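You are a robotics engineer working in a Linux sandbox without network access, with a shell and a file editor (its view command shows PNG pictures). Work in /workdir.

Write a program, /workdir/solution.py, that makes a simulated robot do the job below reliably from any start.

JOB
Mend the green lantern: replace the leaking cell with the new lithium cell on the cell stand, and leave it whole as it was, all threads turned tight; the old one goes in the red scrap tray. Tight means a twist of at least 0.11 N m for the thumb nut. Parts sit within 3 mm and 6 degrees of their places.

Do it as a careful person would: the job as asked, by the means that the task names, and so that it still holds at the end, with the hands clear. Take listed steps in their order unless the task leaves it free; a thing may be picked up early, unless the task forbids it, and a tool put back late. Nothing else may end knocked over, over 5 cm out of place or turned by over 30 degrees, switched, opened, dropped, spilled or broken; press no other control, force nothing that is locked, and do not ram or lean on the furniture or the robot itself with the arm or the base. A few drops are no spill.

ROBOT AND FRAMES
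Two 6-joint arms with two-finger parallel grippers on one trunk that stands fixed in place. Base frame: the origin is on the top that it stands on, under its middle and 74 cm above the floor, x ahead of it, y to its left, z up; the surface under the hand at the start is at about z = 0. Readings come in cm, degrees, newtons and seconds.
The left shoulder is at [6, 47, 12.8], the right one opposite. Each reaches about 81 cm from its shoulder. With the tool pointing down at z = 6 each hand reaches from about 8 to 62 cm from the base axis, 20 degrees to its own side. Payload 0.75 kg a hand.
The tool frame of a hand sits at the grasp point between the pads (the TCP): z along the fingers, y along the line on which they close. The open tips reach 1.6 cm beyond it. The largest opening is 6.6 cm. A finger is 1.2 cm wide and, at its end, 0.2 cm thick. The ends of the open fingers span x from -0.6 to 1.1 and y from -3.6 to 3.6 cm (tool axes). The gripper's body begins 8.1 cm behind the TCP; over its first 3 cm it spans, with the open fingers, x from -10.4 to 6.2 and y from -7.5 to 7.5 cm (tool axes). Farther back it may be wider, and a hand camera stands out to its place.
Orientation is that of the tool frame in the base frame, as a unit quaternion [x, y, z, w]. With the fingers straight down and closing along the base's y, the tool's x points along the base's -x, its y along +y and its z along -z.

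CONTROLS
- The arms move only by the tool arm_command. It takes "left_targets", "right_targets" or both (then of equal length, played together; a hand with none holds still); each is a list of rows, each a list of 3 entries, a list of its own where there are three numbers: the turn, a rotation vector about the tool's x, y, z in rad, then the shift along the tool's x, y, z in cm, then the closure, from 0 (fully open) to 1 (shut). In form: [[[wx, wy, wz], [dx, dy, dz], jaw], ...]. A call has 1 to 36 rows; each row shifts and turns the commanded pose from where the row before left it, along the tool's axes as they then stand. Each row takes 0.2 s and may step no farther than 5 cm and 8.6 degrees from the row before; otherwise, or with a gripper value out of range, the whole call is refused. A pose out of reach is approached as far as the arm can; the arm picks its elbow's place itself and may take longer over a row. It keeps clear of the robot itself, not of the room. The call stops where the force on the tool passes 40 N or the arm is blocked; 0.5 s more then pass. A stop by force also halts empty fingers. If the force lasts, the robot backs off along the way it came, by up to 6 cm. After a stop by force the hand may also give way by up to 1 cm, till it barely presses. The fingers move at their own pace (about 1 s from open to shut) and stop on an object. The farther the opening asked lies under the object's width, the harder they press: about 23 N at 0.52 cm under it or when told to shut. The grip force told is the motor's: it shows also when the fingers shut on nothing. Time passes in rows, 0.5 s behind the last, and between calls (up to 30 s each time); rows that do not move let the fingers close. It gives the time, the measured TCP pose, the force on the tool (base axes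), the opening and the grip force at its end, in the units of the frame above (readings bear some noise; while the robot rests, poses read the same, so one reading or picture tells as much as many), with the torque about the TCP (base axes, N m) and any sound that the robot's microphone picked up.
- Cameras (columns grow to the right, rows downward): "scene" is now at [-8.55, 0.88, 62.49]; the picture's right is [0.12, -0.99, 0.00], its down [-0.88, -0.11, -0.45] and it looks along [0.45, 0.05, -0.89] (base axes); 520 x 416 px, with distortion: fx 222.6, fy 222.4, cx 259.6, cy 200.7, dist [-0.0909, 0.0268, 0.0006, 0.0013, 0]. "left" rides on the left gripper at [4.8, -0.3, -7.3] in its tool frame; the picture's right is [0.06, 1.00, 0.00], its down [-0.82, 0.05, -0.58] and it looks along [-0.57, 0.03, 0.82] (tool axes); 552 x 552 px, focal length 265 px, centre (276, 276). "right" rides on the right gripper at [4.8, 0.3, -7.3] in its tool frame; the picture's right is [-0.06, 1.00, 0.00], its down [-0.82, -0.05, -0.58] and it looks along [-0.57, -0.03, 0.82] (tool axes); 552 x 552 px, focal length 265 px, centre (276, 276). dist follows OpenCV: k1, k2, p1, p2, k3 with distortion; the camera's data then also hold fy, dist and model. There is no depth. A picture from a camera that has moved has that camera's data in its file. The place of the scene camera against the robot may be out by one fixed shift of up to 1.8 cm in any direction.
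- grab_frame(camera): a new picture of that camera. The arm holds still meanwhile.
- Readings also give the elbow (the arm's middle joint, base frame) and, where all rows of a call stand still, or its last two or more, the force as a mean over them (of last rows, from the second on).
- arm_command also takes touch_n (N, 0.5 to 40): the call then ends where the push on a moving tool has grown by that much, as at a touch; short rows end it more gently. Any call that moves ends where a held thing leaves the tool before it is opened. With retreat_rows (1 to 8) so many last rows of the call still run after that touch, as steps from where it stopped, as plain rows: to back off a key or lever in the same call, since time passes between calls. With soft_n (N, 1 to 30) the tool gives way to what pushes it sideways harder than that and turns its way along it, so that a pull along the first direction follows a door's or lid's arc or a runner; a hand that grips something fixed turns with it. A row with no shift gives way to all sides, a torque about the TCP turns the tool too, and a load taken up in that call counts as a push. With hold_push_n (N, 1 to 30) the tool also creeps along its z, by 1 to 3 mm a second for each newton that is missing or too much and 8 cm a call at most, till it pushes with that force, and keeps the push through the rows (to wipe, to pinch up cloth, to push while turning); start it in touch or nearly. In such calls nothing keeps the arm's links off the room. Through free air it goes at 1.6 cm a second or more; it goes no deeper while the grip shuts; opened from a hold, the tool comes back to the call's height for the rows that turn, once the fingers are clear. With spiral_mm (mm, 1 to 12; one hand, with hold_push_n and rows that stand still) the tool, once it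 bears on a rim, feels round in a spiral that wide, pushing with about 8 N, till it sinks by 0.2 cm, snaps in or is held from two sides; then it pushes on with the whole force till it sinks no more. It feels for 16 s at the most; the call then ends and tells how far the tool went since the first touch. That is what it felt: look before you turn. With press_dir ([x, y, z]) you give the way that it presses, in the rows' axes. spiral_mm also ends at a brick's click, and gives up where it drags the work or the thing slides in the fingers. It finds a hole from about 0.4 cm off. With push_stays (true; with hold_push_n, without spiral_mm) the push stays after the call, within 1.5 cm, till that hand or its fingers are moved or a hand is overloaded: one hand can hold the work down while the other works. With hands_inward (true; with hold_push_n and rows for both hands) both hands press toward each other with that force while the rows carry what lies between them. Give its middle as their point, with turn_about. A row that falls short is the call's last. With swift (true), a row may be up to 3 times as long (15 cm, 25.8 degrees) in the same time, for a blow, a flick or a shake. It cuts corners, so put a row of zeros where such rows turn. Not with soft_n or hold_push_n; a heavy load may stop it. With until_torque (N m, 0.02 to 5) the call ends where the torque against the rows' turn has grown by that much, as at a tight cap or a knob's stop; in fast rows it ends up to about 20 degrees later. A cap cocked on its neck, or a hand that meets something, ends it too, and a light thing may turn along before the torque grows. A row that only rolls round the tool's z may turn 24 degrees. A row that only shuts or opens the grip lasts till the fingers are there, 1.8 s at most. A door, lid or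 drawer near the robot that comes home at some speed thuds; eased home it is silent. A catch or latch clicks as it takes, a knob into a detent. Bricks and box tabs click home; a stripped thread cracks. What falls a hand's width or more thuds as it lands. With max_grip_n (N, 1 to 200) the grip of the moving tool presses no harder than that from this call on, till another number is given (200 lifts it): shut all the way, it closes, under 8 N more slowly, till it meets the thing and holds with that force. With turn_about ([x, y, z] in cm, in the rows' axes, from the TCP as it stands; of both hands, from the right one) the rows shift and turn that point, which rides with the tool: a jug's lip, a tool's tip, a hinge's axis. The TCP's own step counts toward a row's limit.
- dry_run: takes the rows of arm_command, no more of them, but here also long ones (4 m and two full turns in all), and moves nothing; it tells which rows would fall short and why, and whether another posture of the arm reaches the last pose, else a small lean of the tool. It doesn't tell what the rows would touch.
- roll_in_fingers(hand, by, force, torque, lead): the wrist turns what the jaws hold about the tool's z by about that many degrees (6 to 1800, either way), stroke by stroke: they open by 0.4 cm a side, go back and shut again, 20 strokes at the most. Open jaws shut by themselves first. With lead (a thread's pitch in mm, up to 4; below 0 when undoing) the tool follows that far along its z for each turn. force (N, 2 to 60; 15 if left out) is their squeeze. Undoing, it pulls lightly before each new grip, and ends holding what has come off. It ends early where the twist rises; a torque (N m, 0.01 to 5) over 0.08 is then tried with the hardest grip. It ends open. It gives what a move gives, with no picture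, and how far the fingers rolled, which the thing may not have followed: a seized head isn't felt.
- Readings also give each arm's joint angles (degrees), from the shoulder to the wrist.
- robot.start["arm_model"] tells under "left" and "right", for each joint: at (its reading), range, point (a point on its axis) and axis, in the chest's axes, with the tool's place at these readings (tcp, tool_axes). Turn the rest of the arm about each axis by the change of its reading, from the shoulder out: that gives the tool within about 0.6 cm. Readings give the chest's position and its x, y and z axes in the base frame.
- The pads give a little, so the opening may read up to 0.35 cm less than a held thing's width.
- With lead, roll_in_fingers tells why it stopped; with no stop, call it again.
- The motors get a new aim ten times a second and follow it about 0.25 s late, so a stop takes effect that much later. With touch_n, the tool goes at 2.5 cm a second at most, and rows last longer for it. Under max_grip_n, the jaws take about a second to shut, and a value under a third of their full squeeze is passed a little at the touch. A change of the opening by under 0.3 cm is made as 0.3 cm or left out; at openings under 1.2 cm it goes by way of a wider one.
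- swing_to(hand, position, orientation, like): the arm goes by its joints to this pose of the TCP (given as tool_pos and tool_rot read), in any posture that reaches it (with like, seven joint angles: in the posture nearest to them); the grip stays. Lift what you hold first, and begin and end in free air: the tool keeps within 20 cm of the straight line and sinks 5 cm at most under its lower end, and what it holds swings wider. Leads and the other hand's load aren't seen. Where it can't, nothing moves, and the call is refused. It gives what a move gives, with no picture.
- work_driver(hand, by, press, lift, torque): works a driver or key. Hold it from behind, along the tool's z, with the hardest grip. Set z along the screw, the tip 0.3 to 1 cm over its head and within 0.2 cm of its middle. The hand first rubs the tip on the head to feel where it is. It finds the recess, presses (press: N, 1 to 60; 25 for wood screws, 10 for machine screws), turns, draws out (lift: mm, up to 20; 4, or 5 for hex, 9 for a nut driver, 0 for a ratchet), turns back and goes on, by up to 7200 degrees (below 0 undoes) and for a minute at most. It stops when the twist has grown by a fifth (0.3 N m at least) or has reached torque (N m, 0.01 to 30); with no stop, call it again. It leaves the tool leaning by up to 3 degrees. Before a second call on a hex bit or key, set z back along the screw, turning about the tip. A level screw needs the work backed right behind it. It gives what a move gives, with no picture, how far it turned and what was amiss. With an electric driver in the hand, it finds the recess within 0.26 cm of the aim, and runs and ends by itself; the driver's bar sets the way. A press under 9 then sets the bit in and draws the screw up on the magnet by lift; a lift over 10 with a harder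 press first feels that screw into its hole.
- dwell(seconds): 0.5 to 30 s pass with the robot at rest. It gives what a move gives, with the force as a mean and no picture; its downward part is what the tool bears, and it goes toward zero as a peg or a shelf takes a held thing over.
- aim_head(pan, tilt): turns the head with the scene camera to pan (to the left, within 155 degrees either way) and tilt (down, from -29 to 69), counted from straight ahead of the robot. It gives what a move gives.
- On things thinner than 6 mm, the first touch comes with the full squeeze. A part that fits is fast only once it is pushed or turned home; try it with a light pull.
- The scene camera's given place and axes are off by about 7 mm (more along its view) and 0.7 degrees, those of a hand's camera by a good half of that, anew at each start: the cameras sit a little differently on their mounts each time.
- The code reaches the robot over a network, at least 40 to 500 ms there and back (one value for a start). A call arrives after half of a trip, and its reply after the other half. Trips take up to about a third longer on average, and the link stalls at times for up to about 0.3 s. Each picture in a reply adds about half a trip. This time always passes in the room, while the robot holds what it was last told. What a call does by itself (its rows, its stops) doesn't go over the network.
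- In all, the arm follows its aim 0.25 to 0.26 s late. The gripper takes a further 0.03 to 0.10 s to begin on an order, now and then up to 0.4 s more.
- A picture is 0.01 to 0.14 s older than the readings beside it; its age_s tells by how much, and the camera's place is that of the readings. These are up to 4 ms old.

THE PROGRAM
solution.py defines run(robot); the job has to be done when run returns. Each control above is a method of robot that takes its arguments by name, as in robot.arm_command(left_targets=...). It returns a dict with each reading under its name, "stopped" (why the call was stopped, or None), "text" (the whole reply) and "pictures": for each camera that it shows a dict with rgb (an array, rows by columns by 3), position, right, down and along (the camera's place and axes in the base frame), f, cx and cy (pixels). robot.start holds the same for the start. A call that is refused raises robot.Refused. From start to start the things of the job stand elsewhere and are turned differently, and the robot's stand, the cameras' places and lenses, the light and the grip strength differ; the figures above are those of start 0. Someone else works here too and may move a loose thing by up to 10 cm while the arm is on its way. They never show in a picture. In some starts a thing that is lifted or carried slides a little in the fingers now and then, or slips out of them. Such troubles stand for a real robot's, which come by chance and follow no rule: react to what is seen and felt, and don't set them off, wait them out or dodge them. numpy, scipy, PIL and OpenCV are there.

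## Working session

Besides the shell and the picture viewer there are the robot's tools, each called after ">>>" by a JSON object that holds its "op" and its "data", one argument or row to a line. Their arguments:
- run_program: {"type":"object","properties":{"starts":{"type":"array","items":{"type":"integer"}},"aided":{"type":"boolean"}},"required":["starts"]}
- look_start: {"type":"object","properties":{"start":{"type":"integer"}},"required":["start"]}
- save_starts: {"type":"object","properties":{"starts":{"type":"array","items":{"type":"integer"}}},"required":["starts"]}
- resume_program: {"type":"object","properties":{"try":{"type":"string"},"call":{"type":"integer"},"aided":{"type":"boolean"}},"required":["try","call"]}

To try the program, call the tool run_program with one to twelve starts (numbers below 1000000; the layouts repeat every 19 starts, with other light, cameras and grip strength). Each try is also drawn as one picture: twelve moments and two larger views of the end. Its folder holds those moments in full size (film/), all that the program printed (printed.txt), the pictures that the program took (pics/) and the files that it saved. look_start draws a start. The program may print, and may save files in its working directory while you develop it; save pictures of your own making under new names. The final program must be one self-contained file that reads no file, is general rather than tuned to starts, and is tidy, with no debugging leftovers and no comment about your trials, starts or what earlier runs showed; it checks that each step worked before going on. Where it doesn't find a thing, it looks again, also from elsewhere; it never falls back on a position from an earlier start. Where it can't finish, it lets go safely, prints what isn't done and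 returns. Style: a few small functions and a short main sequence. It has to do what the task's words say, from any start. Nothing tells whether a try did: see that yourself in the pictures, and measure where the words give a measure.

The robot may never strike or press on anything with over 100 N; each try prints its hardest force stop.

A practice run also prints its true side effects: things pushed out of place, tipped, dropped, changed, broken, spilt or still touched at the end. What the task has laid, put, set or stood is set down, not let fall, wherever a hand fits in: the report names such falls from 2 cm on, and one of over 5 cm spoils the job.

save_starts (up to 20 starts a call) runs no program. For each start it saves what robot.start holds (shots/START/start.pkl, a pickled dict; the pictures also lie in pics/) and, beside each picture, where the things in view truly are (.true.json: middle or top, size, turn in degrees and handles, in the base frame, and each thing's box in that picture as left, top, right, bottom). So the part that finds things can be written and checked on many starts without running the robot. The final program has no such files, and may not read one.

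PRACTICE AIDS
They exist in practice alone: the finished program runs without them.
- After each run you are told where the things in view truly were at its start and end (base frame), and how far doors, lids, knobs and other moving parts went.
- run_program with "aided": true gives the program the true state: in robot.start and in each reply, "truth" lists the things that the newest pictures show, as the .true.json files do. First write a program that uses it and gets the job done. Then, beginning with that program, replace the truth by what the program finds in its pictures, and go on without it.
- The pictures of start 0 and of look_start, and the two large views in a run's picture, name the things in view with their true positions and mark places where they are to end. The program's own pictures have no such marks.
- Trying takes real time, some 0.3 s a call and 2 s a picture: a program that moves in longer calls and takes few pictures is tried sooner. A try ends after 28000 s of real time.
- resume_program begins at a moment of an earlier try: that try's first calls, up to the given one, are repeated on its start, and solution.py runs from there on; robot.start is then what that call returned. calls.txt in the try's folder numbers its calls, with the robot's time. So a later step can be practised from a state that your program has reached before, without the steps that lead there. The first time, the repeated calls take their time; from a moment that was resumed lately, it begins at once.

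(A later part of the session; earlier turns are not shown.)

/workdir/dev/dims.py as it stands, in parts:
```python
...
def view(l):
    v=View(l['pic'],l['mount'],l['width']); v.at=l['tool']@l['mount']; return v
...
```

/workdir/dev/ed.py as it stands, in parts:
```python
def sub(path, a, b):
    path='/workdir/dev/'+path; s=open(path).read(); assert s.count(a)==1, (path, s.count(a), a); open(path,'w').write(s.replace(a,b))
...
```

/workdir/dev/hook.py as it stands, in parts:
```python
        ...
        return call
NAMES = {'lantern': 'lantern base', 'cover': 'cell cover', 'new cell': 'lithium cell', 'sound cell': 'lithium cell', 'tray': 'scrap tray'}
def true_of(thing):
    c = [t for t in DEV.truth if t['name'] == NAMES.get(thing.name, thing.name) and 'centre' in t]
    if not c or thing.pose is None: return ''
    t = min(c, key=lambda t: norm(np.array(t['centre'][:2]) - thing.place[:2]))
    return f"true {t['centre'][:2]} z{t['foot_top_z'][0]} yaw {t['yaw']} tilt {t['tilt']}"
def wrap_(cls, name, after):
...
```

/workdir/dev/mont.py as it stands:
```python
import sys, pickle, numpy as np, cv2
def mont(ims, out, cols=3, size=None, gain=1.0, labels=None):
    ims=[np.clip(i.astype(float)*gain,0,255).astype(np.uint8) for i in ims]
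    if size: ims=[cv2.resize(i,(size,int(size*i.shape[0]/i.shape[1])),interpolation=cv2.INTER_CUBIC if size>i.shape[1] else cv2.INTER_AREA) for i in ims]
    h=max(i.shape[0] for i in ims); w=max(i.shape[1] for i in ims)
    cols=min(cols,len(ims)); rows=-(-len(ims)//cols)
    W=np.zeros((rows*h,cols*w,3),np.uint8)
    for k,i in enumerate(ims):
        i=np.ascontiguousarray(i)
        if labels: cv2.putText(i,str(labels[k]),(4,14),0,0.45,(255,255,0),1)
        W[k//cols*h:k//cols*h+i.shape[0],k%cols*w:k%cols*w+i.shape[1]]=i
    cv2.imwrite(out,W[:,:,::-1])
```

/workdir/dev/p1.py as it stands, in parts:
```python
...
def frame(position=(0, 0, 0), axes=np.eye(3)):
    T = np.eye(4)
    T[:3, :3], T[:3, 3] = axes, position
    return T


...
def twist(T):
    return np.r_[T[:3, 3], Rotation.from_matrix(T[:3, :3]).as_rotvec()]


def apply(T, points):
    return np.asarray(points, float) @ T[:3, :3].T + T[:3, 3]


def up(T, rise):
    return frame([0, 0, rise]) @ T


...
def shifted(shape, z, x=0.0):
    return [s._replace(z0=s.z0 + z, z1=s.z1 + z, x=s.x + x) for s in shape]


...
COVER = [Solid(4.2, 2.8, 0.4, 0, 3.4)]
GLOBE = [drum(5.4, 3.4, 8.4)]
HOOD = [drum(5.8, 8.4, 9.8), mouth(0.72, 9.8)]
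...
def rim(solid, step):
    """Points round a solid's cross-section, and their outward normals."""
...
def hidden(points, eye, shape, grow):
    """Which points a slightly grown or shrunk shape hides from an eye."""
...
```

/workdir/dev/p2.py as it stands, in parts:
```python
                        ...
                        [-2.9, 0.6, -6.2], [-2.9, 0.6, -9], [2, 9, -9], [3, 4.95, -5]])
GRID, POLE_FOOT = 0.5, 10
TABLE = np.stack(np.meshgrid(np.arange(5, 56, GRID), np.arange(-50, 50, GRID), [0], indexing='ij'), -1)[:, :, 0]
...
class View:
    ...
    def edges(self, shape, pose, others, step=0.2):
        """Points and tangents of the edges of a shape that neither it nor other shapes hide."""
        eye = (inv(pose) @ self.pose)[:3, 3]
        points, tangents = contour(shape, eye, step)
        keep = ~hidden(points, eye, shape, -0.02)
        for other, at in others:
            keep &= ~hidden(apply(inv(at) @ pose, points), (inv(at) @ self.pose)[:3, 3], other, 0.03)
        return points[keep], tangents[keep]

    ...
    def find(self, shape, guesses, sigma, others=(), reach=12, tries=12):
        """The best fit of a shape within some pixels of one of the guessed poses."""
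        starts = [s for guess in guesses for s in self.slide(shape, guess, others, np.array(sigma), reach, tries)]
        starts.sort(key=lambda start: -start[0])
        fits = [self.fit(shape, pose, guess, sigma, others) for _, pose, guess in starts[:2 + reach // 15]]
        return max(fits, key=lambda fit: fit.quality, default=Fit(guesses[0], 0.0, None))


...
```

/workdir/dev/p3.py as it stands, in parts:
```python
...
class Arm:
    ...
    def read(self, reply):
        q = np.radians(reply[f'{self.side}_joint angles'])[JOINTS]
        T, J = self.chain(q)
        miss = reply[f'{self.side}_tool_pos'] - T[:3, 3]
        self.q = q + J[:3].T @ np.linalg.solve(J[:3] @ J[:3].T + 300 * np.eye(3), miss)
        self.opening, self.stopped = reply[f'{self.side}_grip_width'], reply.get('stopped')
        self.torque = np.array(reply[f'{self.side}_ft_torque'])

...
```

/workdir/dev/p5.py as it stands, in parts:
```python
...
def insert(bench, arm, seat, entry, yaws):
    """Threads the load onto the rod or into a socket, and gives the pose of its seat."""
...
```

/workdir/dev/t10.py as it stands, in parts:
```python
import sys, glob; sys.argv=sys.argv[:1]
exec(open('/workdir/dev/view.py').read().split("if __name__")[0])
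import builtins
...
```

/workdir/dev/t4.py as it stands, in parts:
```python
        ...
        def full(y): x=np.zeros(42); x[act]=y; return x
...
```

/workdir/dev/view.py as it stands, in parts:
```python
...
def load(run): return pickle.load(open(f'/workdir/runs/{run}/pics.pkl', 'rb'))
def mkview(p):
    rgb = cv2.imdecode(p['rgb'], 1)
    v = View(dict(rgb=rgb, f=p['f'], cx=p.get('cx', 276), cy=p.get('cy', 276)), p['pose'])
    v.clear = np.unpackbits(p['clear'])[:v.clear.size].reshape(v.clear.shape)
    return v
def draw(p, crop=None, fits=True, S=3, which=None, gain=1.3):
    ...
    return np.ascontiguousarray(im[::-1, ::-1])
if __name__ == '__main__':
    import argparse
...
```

View /tmp/a.png

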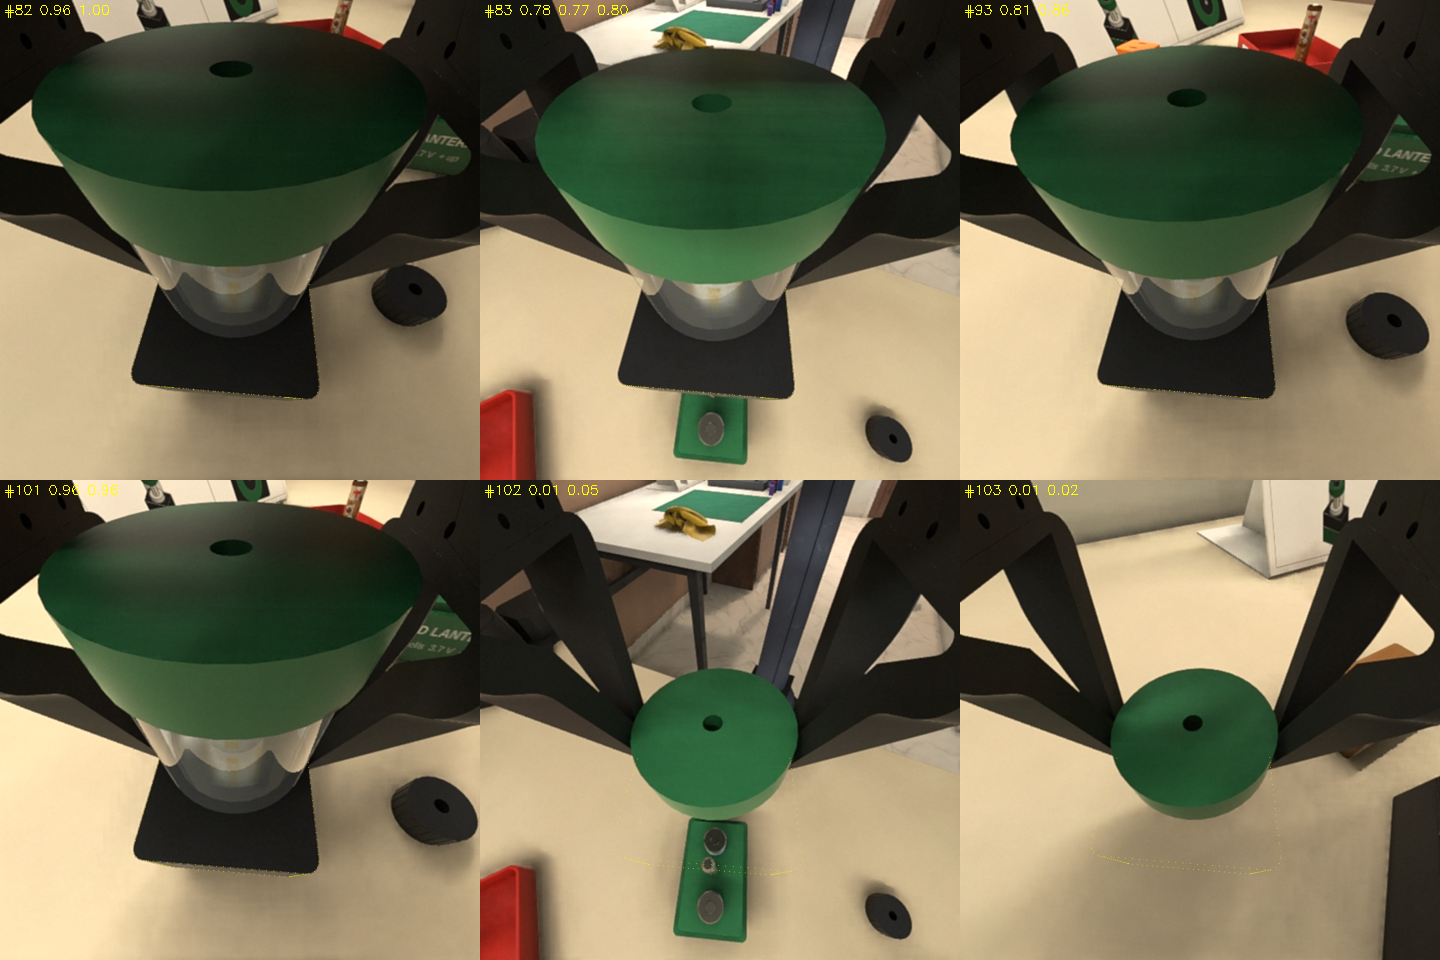

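```bash
cd /workdir && cat > dev/t11.py <<'E'
import sys, glob
exec(open('/workdir/dev/view.py').read().split("if __name__")[0])
np.set_printoptions(suppress=True, precision=2, linewidth=200)
import time
def true_z(p, name):
    c=[t for t in p['truth'] if t['name']==name and 'foot_top_z' in t]
    return c[0]['foot_top_z'][0] if c else np.nan
for run in sys.argv[1:]:
    P=load(run)
    for n,p in enumerate(P):
        if p['load']!='cover' or not p['fits']: continue
        v=mkview(p); guess=p['tool']@p['held']; t0=time.time()
        at=frame([0,0,9.1])
        h=v.find(shifted(HOOD,-9.1),[up(guess,dz)@at for dz in (0.4,0,-0.4,-0.8,-1.2,-1.6)],[0.2,0.2,0.3,0.02,0.02,0.001],[],30,4)
        d=inv(guess@at)@h.pose
        g2=guess@frame([0,0,d[2,3]])@frame([0,0,2.6])
        c=v.find(shifted(COVER,-2.6),[g2],[0.2,0.05,0.02,0.02,0.008,0.01],[(GLOBE+HOOD,guess@frame([0,0,d[2,3]]))],14,8)
        e=inv(g2)@c.pose
        print(run[4:],n,'hood q %.2f'%h.quality,d[:3,3],np.degrees(twist(d)[3:5]).round(1),'cover q %.2f'%c.quality,e[:3,3],np.degrees(twist(e)[3:]).round(1),'true dz %.2f'%(true_z(p,'cell cover')-guess[2,3]),'%.1fs'%(time.time()-t0))
E
python3 dev/t11.py 023_start7 025_start17 025_start11 023_start0 025_start18 | sed 's/  */ /g'
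```

```text
start7 39 hood q 0.92 [-0.02 0.06 -0.13] [ 0.1 -0.1] cover q 0.85 [-0.01 -0.02 -0.02] [ 0.7 -0. -0. ] true dz -0.08 0.2s
start7 40 hood q 0.92 [-0.01 0.07 -0.13] [ 0.1 -0.1] cover q 0.82 [-0.01 -0.02 -0.02] [ 0.8 -0.1 -0.1] true dz 0.02 0.2s
start7 82 hood q 0.95 [ 0.14 0.08 -0.15] [-0.2 -0.2] cover q 0.75 [ 0.14 -0.02 -0.03] [ 0.9 -0.1 -0. ] true dz -0.00 0.2s
start7 83 hood q 0.90 [ 0.16 0.07 -0.66] [-0.2 0.2] cover q 0.99 [ 0.11 -0.01 -0.02] [ 0.8 1.5 -0.1] true dz -0.81 0.2s
start7 84 hood q 0.83 [ 0.16 0.07 -0.66] [-0.2 0.2] cover q 0.73 [ 0.12 -0.01 -0.03] [ 0.9 0.7 -0.1] true dz -0.71 0.2s
start7 85 hood q 0.87 [ 0.13 0.07 -0.66] [-0.2 0.3] cover q 1.00 [ 0.11 -0.01 -0.01] [ 0.8 1.5 -0.1] true dz -0.60 0.2s
start7 86 hood q 0.84 [ 0.08 -0.04 -0.63] [0.4 0.1] cover q 1.00 [ 0.11 -0.01 -0.01] [ 0.7 1.5 -0. ] true dz -0.50 0.2s
start7 87 hood q 0.89 [ 0.07 -0.02 -0.62] [0.3 0.1] cover q 0.70 [ 0.13 -0.01 -0.03] [ 1. 0.3 -0. ] true dz -0.55 0.2s
start7 88 hood q 0.86 [ 0.06 -0.03 -0.6 ] [ 0.8 -0.1] cover q 0.76 [ 0.13 -0.02 -0.02] [ 0.9 -0.1 -0.1] true dz -0.49 0.2s
start7 89 hood q 0.88 [ 0.17 0.04 -0.6 ] [0.8 0.1] cover q 0.78 [ 0.13 -0.01 -0.03] [ 1.2 0.3 -0. ] true dz -0.55 0.2s
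start7 90 hood q 0.87 [ 0.07 -0.02 -0.59] [ 0.7 -0.1] cover q 0.75 [ 0.13 -0.02 -0.02] [ 0.9 -0.1 -0.1] true dz -0.54 0.2s
start7 91 hood q 0.88 [ 0.19 0.03 -0.59] [ 0.7 -0.1] cover q 0.72 [ 0.13 -0.02 -0.02] [ 0.6 -0.1 -0. ] true dz -0.56 0.2s
start7 92 hood q 0.92 [ 0.18 -0.05 -0.59] [0.8 0. ] cover q 0.75 [ 0.13 -0.01 -0.02] [ 1.1 0. -0.1] true dz -0.52 0.2s
start7 93 hood q 0.97 [ 0.12 -0. -0.59] [ 0.8 -0.1] cover q 0.99 [ 0.11 -0. -0.01] [ 0.6 1.6 -0. ] true dz -0.48 0.2s
start7 101 hood q 0.97 [ 0.06 0.06 -0.16] [-0. -0.2] cover q 0.82 [ 0.09 -0.01 -0.03] [ 1. -0.1 -0. ] true dz -0.01 0.2s
start7 102 hood q 0.34 [-0.35 -0.3 -0.01] [-0.8 0.5] cover q 0.03 [-0.22 -0.01 0. ] [-0. 0. -0.] true dz -16.52 0.2s
start7 103 hood q 0.17 [-0.31 0.28 -0.64] [ 1.6 -1.5] cover q 0.01 [ 0.04 -0.02 0. ] [-0. -0. -0.1] true dz -1.96 0.2s
start7 104 hood q 0.17 [-0.08 0.07 -0.74] [ 0.6 -0.4] cover q 0.02 [-0.18 -0.01 -0. ] [ 0. 0. -0.] true dz -2.25 0.2s
start7 105 hood q 0.19 [-0.38 0.26 -0.65] [ 1.3 -0.8] cover q 0.02 [ 0.15 -0.01 0. ] [-0. -0. -0.] true dz -1.83 0.2s
start7 106 hood q 0.20 [-0.25 0.2 -0.67] [ 1.2 -1.6] cover q 0.02 [ 0.04 -0.03 0. ] [-0. -0. -0.1] true dz -2.05 0.2s
start17 26 hood q 0.82 [-0.03 -0.02 0.08] [-0.2 -0. ] cover q 0.97 [-0.03 0. -0.02] [-0.6 -1.1 -0. ] true dz -0.04 0.2s
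start17 27 hood q 0.87 [-0.03 -0.02 0.08] [-0.2 0.1] cover q 0.98 [-0.03 0.01 -0.02] [-0.6 -1.1 -0. ] true dz 0.01 0.2s
start17 54 hood q 0.83 [-0.05 -0.03 0.01] [0.1 0.4] cover q 0.98 [-0.05 0.01 -0.01] [-0.5 -1.1 0.2] true dz -0.01 0.2s
start17 55 hood q 0.85 [-0.04 -0.03 0.01] [0.3 0.2] cover q 1.00 [-0.04 0.01 -0.02] [-0.6 -1.1 0.1] true dz -0.11 0.2s
start17 56 hood q 0.82 [-0.04 -0.03 0.01] [0.1 0.4] cover q 0.98 [-0.04 0.01 -0.02] [-0.7 -1.1 0.1] true dz -0.15 0.2s
start17 57 hood q 0.84 [-0.05 -0.04 0.01] [-0.1 0.3] cover q 0.70 [-0.06 0.01 -0.03] [-1.3 0.2 0.1] true dz -0.00 0.2s
start11 39 hood q 0.44 [ 0.09 -0.12 -1.66] [ 0.3 -1.1] cover q 0.63 [0.01 0.14 0. ] [ 0.2 -0.2 -0.1] true dz -0.09 0.2s
start11 40 hood q 0.40 [ 0.09 -0.07 -1.68] [ 0.4 -0.6] cover q 0.65 [0.01 0.18 0. ] [ 0.3 -0.2 -0.1] true dz -0.10 0.2s
start11 82 hood q 0.46 [-0.43 -0.01 -1.66] [-0.1 0.4] cover q 0.72 [ 0.05 -0.05 0. ] [-0.1 -0.4 0. ] true dz -0.00 0.2s
start11 83 hood q 0.42 [-0.31 -0.09 -1.61] [-1.3 0.9] cover q 0.66 [0.05 0.04 0. ] [ 0. -0.3 0.1] true dz -0.04 0.2s
start11 84 hood q 0.37 [-0.34 -0.13 -1.64] [-0.3 1. ] cover q 0.68 [ 0.05 -0.07 -0. ] [-0.1 -0.4 0.1] true dz -0.04 0.2s
start11 85 hood q 0.41 [-0.38 -0.09 -1.69] [0.3 1.4] cover q 0.66 [ 0.07 -0.15 0. ] [-0.2 -0.4 -0.1] true dz 0.03 0.2s
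start0 39 hood q 0.98 [0.03 0.02 0.15] [-0.1 0.1] cover q 0.96 [ 0.02 -0. -0.03] [0.2 0.2 0.1] true dz 0.01 0.2s
start0 40 hood q 0.93 [0.03 0.03 0.15] [-0.1 0.1] cover q 0.99 [ 0.02 -0. -0.03] [0.3 0.2 0.1] true dz -0.01 0.2s
start0 83 hood q 0.98 [0.02 0.02 0.17] [-0.2 0. ] cover q 0.99 [ 0.02 0. -0.03] [0.1 0.1 0.5] true dz -0.00 0.2s
start0 84 hood q 0.98 [0.02 0.02 0.17] [-0.2 0. ] cover q 0.99 [ 0.02 -0. -0.03] [0.2 0.1 0.4] true dz 0.07 0.2s
start0 85 hood q 1.00 [0.02 0.02 0.17] [-0.1 0. ] cover q 0.98 [ 0.02 -0. -0.03] [0.2 0.1 0.4] true dz 0.10 0.2s
start0 86 hood q 1.00 [0.04 0.01 0.17] [-0.1 -0. ] cover q 0.95 [ 0.02 -0. -0.03] [0.5 0. 0.4] true dz 0.02 0.2s
start18 39 hood q 0.46 [ 0.04 0.08 -1.52] [ 1.4 -0. ] cover q 0.43 [-0.11 0.35 0.01] [ 0.7 0.1 -0.2] true dz -0.09 0.2s
start18 40 hood q 0.43 [ 0.18 -0.18 -1.58] [-1.5 0.1] cover q 0.47 [-0.11 0.06 0. ] [ 0.1 0. -0. ] true dz -0.06 0.2s
start18 82 hood q 0.50 [ 0.08 -0.13 -1.65] [ 0.2 -0.9] cover q 0.41 [-0.13 0.1 0. ] [ 0.2 -0. 0. ] true dz -0.00 0.2s
start18 83 hood q 0.46 [ 0.17 -0.07 -1.65] [-0.1 -0.1] cover q 0.49 [-0.13 -0. -0. ] [ 0. -0. 0.1] true dz -0.05 0.2s
start18 84 hood q 0.40 [ 0.08 -0.09 -1.62] [ 0.3 -1. ] cover q 0.39 [-0.13 0.07 -0. ] [0.1 0. 0. ] true dz -0.05 0.2s
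start18 85 hood q 0.38 [-0.13 -0.23 -1.19] [-0.9 1.4] cover q 0.65 [-0.1 0.31 0.01] [ 0.7 0.3 -0.2] true dz 0.02 0.2s
start18 86 hood q 0.36 [ 0.01 0.02 -1.25] [ 0.8 -0.2] cover q 0.52 [-0.11 0.32 0.01] [ 0.7 0.2 -0.1] true dz 0.04 0.2s
start18 87 hood q 0.35 [ 0. 0.02 -1.19] [0.2 0.6] cover q 0.69 [-0.1 0.32 0.01] [ 0.7 0.3 -0.2] true dz 0.01 0.2s
```

```bash
cd /workdir && python3 - <<'E'
exec(open('/workdir/dev/view.py').read().split("if __name__")[0])
ims=[]
for run,n in (('025_start11',39),('025_start18',39),('023_start0',39)):
    p=load(run)[n]; g=p['tool']@p['held']
    p['fits']=[dict(shape=[tuple(s) for s in HOOD+COVER],pose=g,others=[],quality=0)]
    print(run, p['held'][:3,3], p['opening'])
    ims.append(draw(p,S=2))
mont(ims,'/tmp/a.png',3,520,labels=['11','18','0'])
E
```

```text
025_start11 [ 0.30926825 -0.00364339  3.63050298] 5.51
025_start18 [ 0.2358853  -0.00690118  3.67820978] 5.52
023_start0 [ 2.59808898e-01 -7.04972872e-04  3.65181031e+00] 5.53
```

View /tmp/a.png

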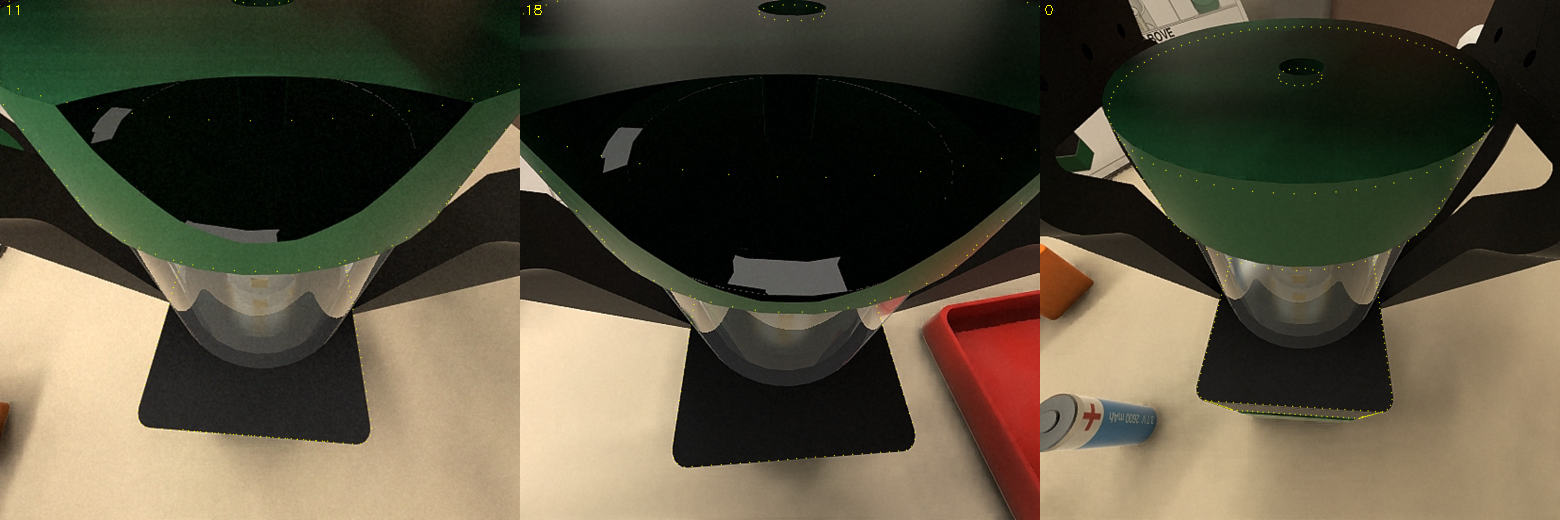

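```bash
cd /workdir && python3 - <<'E'
import glob
exec(open('/workdir/dev/view.py').read().split("if __name__")[0])
np.set_printoptions(suppress=True, precision=2, linewidth=200)
for f in sorted(glob.glob('shots/*/start.pkl'),key=lambda f:int(f.split('/')[1]))[:20]:
    s=pickle.load(open(f,'rb')); o=[]
    for side in ('left','right'):
        p=s['pictures'][side]; T=frame(s[side+'_tool_pos'],Rotation.from_quat(s[side+'_tool_rot']).as_matrix())
        C=frame(p['position'],np.transpose([p['right'],p['down'],p['along']])); M=inv(T)@C
        o+= [M[:3,3],M[:3,2],round(p['f'],1)]
    print(f.split('/')[1],*o)
for run,n in (('025_start11',39),('025_start18',39),('023_start0',39),('023_start7',39)):
    p=load(run)[n]; g=p['tool']@p['held']; pts=np.c_[rim(HOOD[0],0.1)[0]]; pts=np.c_[pts,np.full(len(pts),9.8)]
    print(run,(inv(p['tool'])@p['pose'])[:3,3],(inv(p['tool'])@p['pose'])[:3,2],p['f'],apply(inv(p['pose'])@g,pts)[:,2].min(), apply(inv(p['pose'])@g,pts-[0,0,1.4])[:,2].min(),apply(inv(p['pose'])@g,[0,0,9.8]))
E
```

```text
0 [ 4.77 -0.23 -7.45] [-0.58  0.03  0.82] 264.7 [ 4.67  0.36 -7.25] [-0.57 -0.04  0.82] 264.7
1 [ 4.82 -0.33 -7.41] [-0.58  0.03  0.82] 264.7 [ 4.87  0.31 -7.24] [-0.57 -0.04  0.82] 264.7
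2 [ 4.7  -0.3  -7.43] [-0.57  0.03  0.82] 264.7 [ 4.69  0.17 -7.24] [-0.57 -0.04  0.82] 264.7
3 [ 4.77 -0.26 -7.38] [-0.58  0.03  0.82] 264.7 [ 4.67  0.25 -7.28] [-0.57 -0.03  0.82] 264.7
4 [ 4.77 -0.24 -7.39] [-0.57  0.03  0.82] 264.7 [ 4.68  0.4  -7.27] [-0.57 -0.03  0.82] 264.7
5 [ 4.77 -0.22 -7.44] [-0.57  0.03  0.82] 264.7 [ 4.63  0.28 -7.27] [-0.57 -0.03  0.82] 264.7
6 [ 4.82 -0.3  -7.43] [-0.57  0.04  0.82] 264.7 [ 4.79  0.39 -7.26] [-0.57 -0.03  0.82] 264.7
7 [ 4.81 -0.31 -7.38] [-0.57  0.04  0.82] 264.7 [ 4.84  0.36 -7.29] [-0.57 -0.04  0.82] 264.7
8 [ 4.8  -0.32 -7.43] [-0.57  0.03  0.82] 264.7 [ 4.85  0.35 -7.28] [-0.57 -0.03  0.82] 264.7
9 [ 4.81 -0.32 -7.37] [-0.57  0.03  0.82] 264.7 [ 4.86  0.3  -7.26] [-0.57 -0.04  0.82] 264.7
10 [ 4.79 -0.25 -7.42] [-0.57  0.04  0.82] 264.7 [ 4.69  0.38 -7.27] [-0.57 -0.03  0.82] 264.7
11 [ 4.83 -0.3  -7.4 ] [-0.57  0.04  0.82] 264.7 [ 4.86  0.3  -7.27] [-0.57 -0.03  0.82] 264.7
12 [ 4.72 -0.31 -7.42] [-0.57  0.03  0.82] 264.7 [ 4.76  0.17 -7.28] [-0.57 -0.04  0.82] 264.7
13 [ 4.81 -0.26 -7.41] [-0.57  0.03  0.82] 264.7 [ 4.72  0.42 -7.26] [-0.57 -0.04  0.82] 264.7
14 [ 4.79 -0.32 -7.36] [-0.58  0.04  0.82] 264.7 [ 4.81  0.22 -7.28] [-0.57 -0.03  0.82] 264.7
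15 [ 4.75 -0.27 -7.38] [-0.57  0.03  0.82] 264.7 [ 4.69  0.22 -7.3 ] [-0.57 -0.04  0.82] 264.7
16 [ 4.82 -0.26 -7.43] [-0.57  0.04  0.82] 264.7 [ 4.77  0.39 -7.3 ] [-0.57 -0.03  0.82] 264.7
17 [ 4.77 -0.33 -7.4 ] [-0.58  0.03  0.82] 264.7 [ 4.81  0.17 -7.25] [-0.58 -0.04  0.82] 264.7
18 [ 4.79 -0.26 -7.42] [-0.57  0.04  0.82] 264.7 [ 4.75  0.41 -7.22] [-0.58 -0.03  0.82] 264.7
025_start11 [ 4.47 -0.24 -6.79] [-0.57  0.04  0.82] 264.7 1.2393750573689815 2.3846132879149593 [-0.03  3.06  2.91]
025_start18 [ 3.99  0.39 -6.79] [-0.58 -0.04  0.82] 264.7 1.0552385600475862 2.1972768653867263 [-0.13  2.72  2.73]
023_start0 [ 5.06 -0.29 -7.8 ] [-0.57  0.04  0.82] 264.7 2.45260121920135 3.599623124648346 [-0.    3.03  4.12]
023_start7 [ 4.91 -0.55 -7.57] [-0.57  0.05  0.82] 264.7 2.129563349124197 3.2752613495824754 [0.22 3.04 3.8 ]
```

```bash
cd /workdir && cat dev/ed.py && cat > /tmp/e.py <<'E'
import sys; sys.path.insert(0,'/workdir/dev')
from ed import *
sub('p2.py',"keep = ~hidden(points, eye, shape, -0.02)","keep = ~hidden(points, eye, shape, -0.02) & (apply(inv(self.pose) @ pose, points)[:, 2] > NEAREST)")
sub('p2.py',"GRID, POLE_FOOT = 0.5, 10","GRID, POLE_FOOT, NEAREST = 0.5, 10, 2.2")
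E
python3 /tmp/e.py; python3 dev/t11.py 025_start11 025_start18 025_start12 025_start13 025_start14 025_start15 025_start16| sed 's/  */ /g' | awk 'NR%2==1'
```

```text
def sub(path, a, b):
    path='/workdir/dev/'+path; s=open(path).read(); assert s.count(a)==1, (path, s.count(a), a); open(path,'w').write(s.replace(a,b))
def swap(path, start, end, new):
    """replaces from the line that begins with start up to (not including) the text end"""
    path='/workdir/dev/'+path; s=open(path).read(); assert s.count(start)==1, (path, s.count(start), start)
    i=s.index(start); j=s.index(end, i+len(start)) if end else len(s); open(path,'w').write(s[:i]+new+s[j:])
start11 39 hood q 0.44 [ 0.09 -0.12 -1.66] [ 0.3 -1.1] cover q 0.63 [0.01 0.14 0. ] [ 0.2 -0.2 -0.1] true dz -0.09 0.2s
start11 82 hood q 0.46 [-0.43 -0.01 -1.66] [-0.1 0.4] cover q 0.72 [ 0.05 -0.05 0. ] [-0.1 -0.4 0. ] true dz -0.00 0.2s
start11 84 hood q 0.44 [-0.27 0.05 -1.14] [ 0.5 -0.7] cover q 0.73 [0.05 0.31 0.01] [ 0.6 -0.4 0.2] true dz -0.04 0.2s
start18 39 hood q 0.46 [ 0.04 0.08 -1.52] [ 1.4 -0. ] cover q 0.43 [-0.11 0.35 0.01] [ 0.7 0.1 -0.2] true dz -0.09 0.2s
start18 82 hood q 0.50 [ 0.08 -0.13 -1.65] [ 0.2 -0.9] cover q 0.41 [-0.13 0.1 0. ] [ 0.2 -0. 0. ] true dz -0.00 0.2s
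start18 84 hood q 0.36 [-0.14 0.01 -1.27] [-0.1 1.3] cover q 0.67 [-0.11 0.33 0.01] [ 0.7 0.3 -0.2] true dz -0.05 0.2s
start18 86 hood q 0.38 [-0.18 -0.24 -1.2 ] [-0.1 2.1] cover q 0.63 [-0.1 0.31 0.01] [ 0.7 0.3 -0.2] true dz 0.04 0.2s
start12 26 hood q 1.00 [ 0.04 -0.01 0.1 ] [-0.2 0. ] cover q 1.00 [-0.02 0.01 -0.02] [-0.3 -0.8 -0.3] true dz -0.03 0.2s
start12 54 hood q 0.98 [ 0.03 -0.03 -0.03] [-0. 0.2] cover q 0.99 [-0.03 0.01 -0. ] [-0.2 -1.4 -0. ] true dz -0.02 0.2s
start12 56 hood q 1.00 [ 0.03 -0.03 -0.03] [0.1 0.2] cover q 0.84 [-0.04 0.01 -0.03] [-0.6 -0.1 -0.1] true dz -0.17 0.2s
start13 39 hood q 1.00 [ 0.09 -0.07 0.1 ] [ 0.1 -0.2] cover q 0.99 [ 0.06 -0. -0.03] [ 0.4 0. -0.1] true dz -0.02 0.2s
start13 87 hood q 0.91 [ 0.03 -0.05 0.05] [ 0. -0.1] cover q 0.90 [-0.02 -0. -0.03] [ 0.5 -0.1 -0.4] true dz -0.05 0.2s
start13 89 hood q 0.96 [ 0.03 -0.05 0.05] [ 0.1 -0.1] cover q 0.79 [-0.03 -0.01 -0.03] [ 0.4 0. -0.4] true dz -0.03 0.2s
start14 39 hood q 1.00 [-0.04 -0.02 0.08] [-0. -0.] cover q 0.83 [ 0.02 0.01 -0.02] [-0.1 -0.1 0.3] true dz -0.12 0.2s
start14 87 hood q 0.95 [-0.06 -0.04 0.11] [ 0.2 -0.1] cover q 0.88 [ 0.01 0.01 -0.02] [ 0.1 -0.2 0.1] true dz -0.04 0.2s
start14 89 hood q 1.00 [-0.05 -0.04 0.11] [ 0.2 -0.1] cover q 0.85 [ 0.01 0.01 -0.02] [-0.1 -0.2 0.1] true dz -0.04 0.2s
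start15 39 hood q 1.00 [-0.05 0.04 0.12] [-0. -0.] cover q 0.85 [-0.06 -0.01 -0.03] [ 0.3 -0.1 -0.1] true dz -0.04 0.2s
start15 67 hood q 0.95 [-0.02 0.07 0.09] [0.1 0. ] cover q 0.90 [-0.03 -0.01 -0.03] [ 0.4 -0. -0. ] true dz 0.01 0.2s
start15 69 hood q 0.90 [-0.02 0.07 0.09] [0.1 0. ] cover q 0.77 [-0.03 -0.02 -0.02] [ 0.4 -0. 0. ] true dz -0.01 0.2s
start16 26 hood q 1.00 [-0.08 -0.02 0.13] [0. 0.1] cover q 0.82 [-0.03 0.01 -0.02] [-0.3 0.1 0.1] true dz -0.01 0.2s
start16 69 hood q 1.00 [-0.07 -0.05 0.2 ] [ 0.1 -0.1] cover q 0.76 [ 0. -0. -0.03] [-0.2 -0.2 0.1] true dz 0.03 0.2s
start16 71 hood q 1.00 [-0.07 -0.05 0.2 ] [ 0.1 -0. ] cover q 0.73 [ 0. 0. -0.02] [-0.1 -0.2 0. ] true dz 0.03 0.2s
```

```bash
cd /workdir && python3 - <<'E'
exec(open('/workdir/dev/view.py').read().split("if __name__")[0])
np.set_printoptions(suppress=True, precision=2, linewidth=200)
ims=[]
for run,n in (('025_start11',39),('025_start18',39)):
    p=load(run)[n]; g=p['tool']@p['held']@frame([0,0,9.1]); v=mkview(p); sh=shifted(HOOD,-9.1)
    for dz in (0.4,0.2,0,-0.2,-0.4,-0.8):
        f=v.find(sh,[up(g,dz)],[0.2,0.2,0.3,0.02,0.02,0.001],[],30,4); print(dz,f.quality,(inv(g)@f.pose)[:3,3])
    f=v.find(sh,[g],[0.2,0.2,0.3,0.02,0.02,0.001],[],30,4)
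    p['fits']=[dict(shape=[tuple(s) for s in sh],pose=f.pose,others=[],quality=0)]
    im=draw(p,S=2,gain=2); m=cv2.resize(v.clear[::-1,::-1],None,fx=2,fy=2); im[m==0]//=2; im[m==0,2]+=80
    ims.append(im)
mont(ims,'/tmp/a.png',2,750,labels=['11','18'])
E
```

```text
0.4 0.0 [-0.25 -0.36  0.3 ]
0.2 0.0 [-0.28 -0.14 -0.12]
0 0.4315330710097856 [-0.04 -0.05 -0.13]
-0.2 0.31811535186275564 [-0.29  0.08 -0.55]
-0.4 0.32468458320075705 [-0.26 -0.01 -0.53]
-0.8 0.3274029111207965 [ 0.08 -0.05 -0.87]
0.4 0.0 [-0.09 -0.29  0.22]
0.2 0.0 [ 0.11 -0.03  0.01]
0 0.0 [ 0.19 -0.04  0.01]
-0.2 0.16332935125970557 [-0.32 -0.13 -0.39]
-0.4 0.21647813873465271 [-0.13 -0.35 -0.69]
-0.8 0.29833181556823235 [-0.21 -0.09 -1.21]
```

View /tmp/a.png

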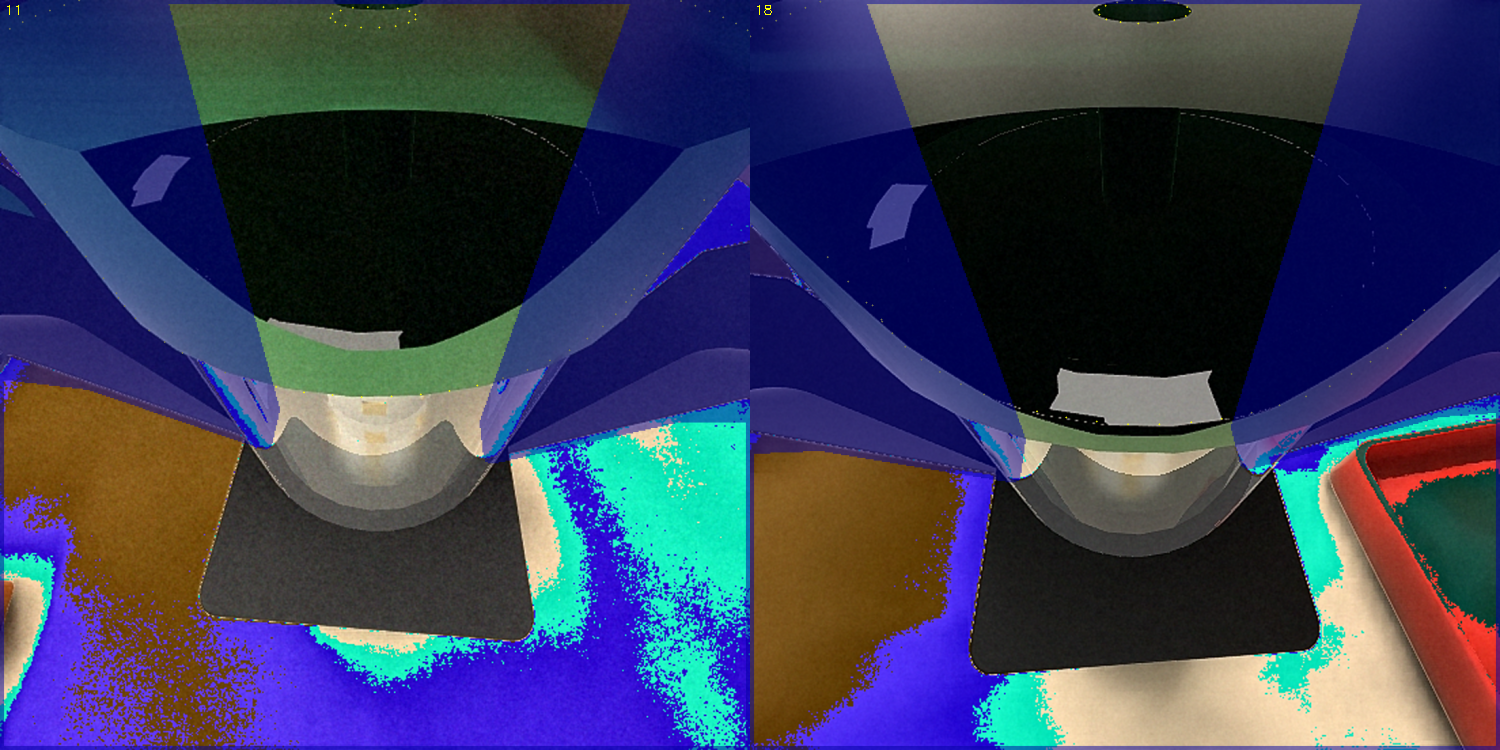

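```bash
cd /workdir && sed -i 's/        h=v.find(/        u=mkview(p); u.clear[3:-3,3:-3]=1\n        h=u.find(/' dev/t11.py && python3 dev/t11.py 025_start11 025_start18 023_start7 025_start17 023_start1 023_start2 023_start6 023_start8 023_start9 023_start10| sed 's/  */ /g' | awk 'NR%3==1'
```

```text
start11 39 hood q 0.36 [ 0.09 0.07 -1.64] [-0.8 -1.5] cover q 0.64 [0.01 0.15 0. ] [ 0.2 -0.2 -0.1] true dz -0.09 0.4s
start11 83 hood q 0.40 [-0.04 -0.15 -1.55] [-1.1 0.3] cover q 0.68 [0.05 0.07 0. ] [ 0.1 -0.3 0.1] true dz -0.04 0.3s
start18 39 hood q 0.37 [ 0.04 0.04 -1.55] [ 1. -0.5] cover q 0.41 [-0.11 0.33 0.01] [ 0.7 0.1 -0.2] true dz -0.09 0.4s
start18 83 hood q 0.33 [ 0.05 -0.03 -1.41] [-1.1 -2.5] cover q 0.47 [-0.12 0.35 0.01] [ 0.7 0.3 -0.2] true dz -0.05 0.4s
start18 86 hood q 0.35 [ 0.05 0.05 -1.6 ] [ 0.7 -0.6] cover q 0.39 [-0.12 0.02 -0. ] [ 0. -0. 0.] true dz 0.04 0.4s
start7 40 hood q 0.86 [-0.01 0.06 -0.13] [ 0.1 -0.1] cover q 0.82 [-0.01 -0.02 -0.02] [ 0.8 -0.1 -0.1] true dz 0.02 0.4s
start7 84 hood q 0.94 [ 0.17 0.07 -0.65] [-0.1 0.1] cover q 0.97 [ 0.11 -0.01 -0.02] [ 1. 1.4 -0.1] true dz -0.71 0.4s
start7 87 hood q 0.86 [ 0.08 -0.02 -0.62] [ 0.4 -0. ] cover q 0.67 [ 0.13 -0.01 -0.03] [ 1.1 0.4 -0.1] true dz -0.55 0.4s
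start7 90 hood q 0.86 [ 0.07 -0.02 -0.59] [ 0.9 -0.1] cover q 0.75 [ 0.13 -0.02 -0.01] [ 0.7 -0.1 -0.1] true dz -0.54 0.4s
start7 93 hood q 0.89 [ 0.13 -0. -0.59] [ 0.8 -0.1] cover q 0.99 [ 0.11 -0. -0.01] [ 0.7 1.6 -0. ] true dz -0.48 0.4s
start7 103 hood q 0.15 [-0.43 -0.29 -0.7 ] [-1.1 1.3] cover q 0.02 [ 0.05 -0.03 0. ] [-0. -0. -0.1] true dz -1.96 0.4s
start7 106 hood q 0.17 [ 0.05 0.42 -0.53] [ 2. -1.9] cover q 0.02 [ 0.12 0.01 -0. ] [0. 0. 0.] true dz -2.05 0.4s
start17 54 hood q 0.82 [-0.04 -0.04 0.01] [0.2 0.4] cover q 0.98 [-0.04 0.01 -0.01] [-0.5 -1.1 0.2] true dz -0.01 0.4s
start17 57 hood q 0.84 [-0.05 -0.04 0.01] [0.2 0.3] cover q 0.70 [-0.06 0.01 -0.03] [-1.3 0.2 0.1] true dz -0.00 0.4s
start1 80 hood q 0.87 [-0.04 -0.03 0.12] [0.2 0.2] cover q 0.79 [-0.03 0.03 -0. ] [-0.1 0.3 -0. ] true dz 0.01 0.4s
start1 83 hood q 0.92 [-0.06 0.01 0.1 ] [0.1 0.3] cover q 0.73 [-0.03 0.04 -0. ] [-0.1 0.4 0. ] true dz -0.03 0.4s
start2 82 hood q 0.38 [-0.09 -0.1 -1.34] [-1.3 1.7] cover q 0.77 [ 0.08 0.06 -0. ] [ 0.1 -2.1 -0. ] true dz -0.03 0.4s
start2 85 hood q 0.39 [ 0.25 -0. -1.56] [-0.1 -1.4] cover q 0.56 [ 0.04 0.16 -0. ] [0.3 0.5 0. ] true dz 0.01 0.4s
start6 69 hood q 0.86 [ 0.04 -0.04 -0.09] [-0.2 -0.4] cover q 0.99 [ 0.04 -0.02 -0.03] [ 0.8 0.5 -0.2] true dz 0.02 0.4s
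start6 72 hood q 0.93 [ 0.04 -0.03 -0.09] [-0.3 -0.3] cover q 0.99 [ 0.04 -0.02 -0.04] [ 0.9 0.4 -0.2] true dz -0.07 0.3s
start8 69 hood q 0.32 [ 0.04 0.14 -1.63] [1.3 0.1] cover q 0.72 [-0.02 0.05 -0. ] [0.1 0.1 0.1] true dz -0.02 0.4s
start8 72 hood q 0.42 [-0.08 0.03 -1.54] [0.1 1.4] cover q 0.60 [-0.01 0.03 0. ] [ 0. -0. 0.] true dz -0.09 0.4s
start9 82 hood q 0.95 [-0.06 0.04 0.13] [ 0. -0.] cover q 0.83 [-0.06 0. -0.03] [-0.6 -0.1 -0.2] true dz -0.06 0.4s
start9 85 hood q 0.90 [-0.02 -0.04 0.13] [0. 0.] cover q 0.79 [-0.06 0.03 -0.01] [-0.2 0. -0.2] true dz -0.00 0.4s
start10 69 hood q 0.68 [0.12 0.03 0.18] [-0.1 0.3] cover q 0.96 [ 0.01 0. -0.03] [-0.2 0.1 -0. ] true dz 0.02 0.4s
start10 72 hood q 0.31 [-0.03 -0.09 -1.45] [-0.8 1.1] cover q 0.56 [-0.06 -0.19 0. ] [-0.2 -0.8 0.1] true dz -0.00 0.4s
```

```bash
cd /workdir && cat > dev/t11.py <<'E'
import sys, glob
exec(open('/workdir/dev/view.py').read().split("if __name__")[0])
np.set_printoptions(suppress=True, precision=2, linewidth=200)
import time
def true_z(p, name):
    c=[t for t in p['truth'] if t['name']==name and 'foot_top_z' in t]
    return c[0]['foot_top_z'][0] if c else np.nan
for run in sys.argv[1:]:
    P=load(run); k=0
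    for n,p in enumerate(P):
        if p['load']!='cover' or not p['fits']: continue
        k+=1
        if k%3!=1: continue
        v=mkview(p); guess=p['tool']@p['held']; t0=time.time(); G=frame([0,0,2.6]); sh=shifted(COVER,-2.6)
        firm=v.find(sh,[guess@G],[0.06, 0.06, 0.06, 0.004, 0.004, 0.01],[(GLOBE+HOOD,guess)],2,1)
        fits=[v.find(sh,[up(guess,dz)@G],[0.2,0.05,0.15,0.004,0.004,0.01],[(GLOBE+HOOD,up(guess,dz))],10,3) for dz in np.arange(0.3,-1.6,-0.3)]
        c=max(fits,key=lambda f:f.quality); e=inv(guess@G)@c.pose
        print(run[4:],n,'firm %.2f'%firm.quality,np.array([f.quality for f in fits]),e[:3,3],np.degrees(twist(e)[3:]).round(1),'true dz %.2f'%(true_z(p,'cell cover')-guess[2,3]))
E
python3 dev/t11.py 025_start11 025_start18 023_start7 025_start17 023_start1 023_start2 023_start6 023_start8 023_start9 023_start10 023_start0| sed 's/  */ /g'
```

```text
start11 39 firm 1.00 [0.83 1. 0.97 0.84 0.83 0.81 0.7 ] [ 0. 0. -0.09] [ 0. -0.2 -0.1] true dz -0.09
start11 83 firm 0.99 [0.99 0.99 0.85 0.79 0.83 0.69 0.64] [ 0.04 -0. -0.03] [ 0. -0.3 0.1] true dz -0.04
start18 39 firm 1.00 [1. 1. 0.77 0.77 0.74 0.75 0.51] [-0.01 -0. -0.01] [ 0. -0. -0.] true dz -0.09
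start18 83 firm 1.00 [1. 1. 0.77 0.78 0.75 0.75 0.52] [-0.03 -0. -0.01] [-0. -0. 0.1] true dz -0.05
start18 86 firm 1.00 [1. 1. 0.77 0.77 0.8 0.7 0.48] [-0.03 -0. 0.01] [0. 0. 0.] true dz 0.04
start7 39 firm 1.00 [0.84 1. 1. 1. 0.89 0.73 0.76] [-0.01 -0.01 -0.24] [ 0. -0.1 0. ] true dz -0.08
start7 83 firm 0.51 [0.55 0.58 0.82 0.82 0.8 0.67 0.69] [ 0.13 -0.01 -0.77] [ 0. 0.1 -0.1] true dz -0.81
start7 86 firm 0.54 [0.55 0.62 0.8 0.81 0.78 0.65 0.64] [ 0.13 -0.01 -0.73] [ 0. 0.1 -0. ] true dz -0.50
start7 89 firm 0.62 [0.62 0.66 0.87 0.87 0.87 0.71 0.71] [ 0.13 -0. -0.7 ] [ 0. 0.1 -0. ] true dz -0.55
start7 92 firm 0.41 [0.65 0.74 0.91 0.91 0.91 0.77 0.76] [ 0.13 -0. -0.7 ] [ 0. -0. -0.1] true dz -0.52
start7 102 firm 0.01 [0.03 0.01 0.02 0.03 0.04 0.02 0.03] [ 0.1 -0.01 -0.85] [-0. -0. -0.] true dz -16.52
start7 105 firm 0.01 [0.01 0.01 0.02 0.02 0.02 0.03 0.02] [ 0.13 0.01 -1.18] [-0. -0. 0.] true dz -1.83
start17 26 firm 0.78 [0.8 0.78 0.64 0.64 0.64 0.63 0.64] [-0.03 0. 0.02] [-0. -0.6 -0. ] true dz -0.04
start17 55 firm 0.87 [0.87 0.83 0.75 0.67 0.75 0.73 0.73] [-0.04 0.01 -0.04] [-0. -0.7 0.2] true dz -0.11
start1 26 firm 1.00 [1. 1. 0.86 0.82 0.83 0.84 0.62] [-0.02 -0. 0.02] [-0. 0.1 0.1] true dz -0.03
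start1 81 firm 1.00 [1. 1. 0.91 0.82 0.83 0.84 0.61] [-0.03 0. 0.01] [-0. 0.2 -0. ] true dz -0.02
start2 39 firm 0.91 [0.92 0.92 0.84 0.78 0.77 0.59 0.55] [-0.08 0. 0.02] [-0. 0.1 -0. ] true dz -0.00
start2 83 firm 0.92 [0.92 0.92 0.85 0.73 0.77 0.62 0.56] [-0.02 0. 0.04] [ 0. 0. -0.] true dz -0.01
start6 26 firm 1.00 [1. 1. 1. 0.87 0.87 0.88 0.87] [ 0.05 -0. -0.1 ] [ 0. 0.2 -0.1] true dz 0.00
start6 70 firm 0.97 [0.85 0.97 0.96 0.83 0.83 0.84 0.83] [ 0.04 -0.01 -0.17] [ 0. 0.2 -0.2] true dz -0.26
start8 26 firm 1.00 [0.85 1. 1. 0.84 0.83 0.83 0.66] [ 0.04 -0.01 -0.08] [-0. 0.3 0.2] true dz -0.06
start8 70 firm 1.00 [0.86 1. 1. 0.88 0.88 0.88 0.81] [-0.01 -0.01 -0.14] [-0. 0.1 0.1] true dz -0.24
start9 39 firm 0.94 [0.96 0.95 0.92 0.74 0.74 0.74 0.69] [-0.05 0. 0.01] [-0. 0. -0.1] true dz -0.01
start9 83 firm 0.95 [0.95 0.95 0.92 0.81 0.76 0.74 0.7 ] [-0.05 0. 0.02] [ 0. 0.1 -0.2] true dz -0.08
start10 26 firm 1.00 [1. 1. 0.98 0.79 0.78 0.72 0.71] [-0.01 -0. 0.09] [ 0. -0. -0.1] true dz -0.07
start10 70 firm 0.99 [0.99 0.99 0.95 0.76 0.74 0.71 0.57] [ 0.01 -0. 0.12] [-0. 0.1 0. ] true dz 0.04
start0 39 firm 0.96 [0.96 0.96 0.96 0.75 0.77 0.76 0.69] [ 0.02 -0. 0.09] [0. 0.1 0.1] true dz 0.01
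start0 84 firm 0.98 [0.98 0.98 0.98 0.75 0.73 0.77 0.74] [ 0.02 -0. 0.1 ] [-0. 0. 0.4] true dz 0.07
```

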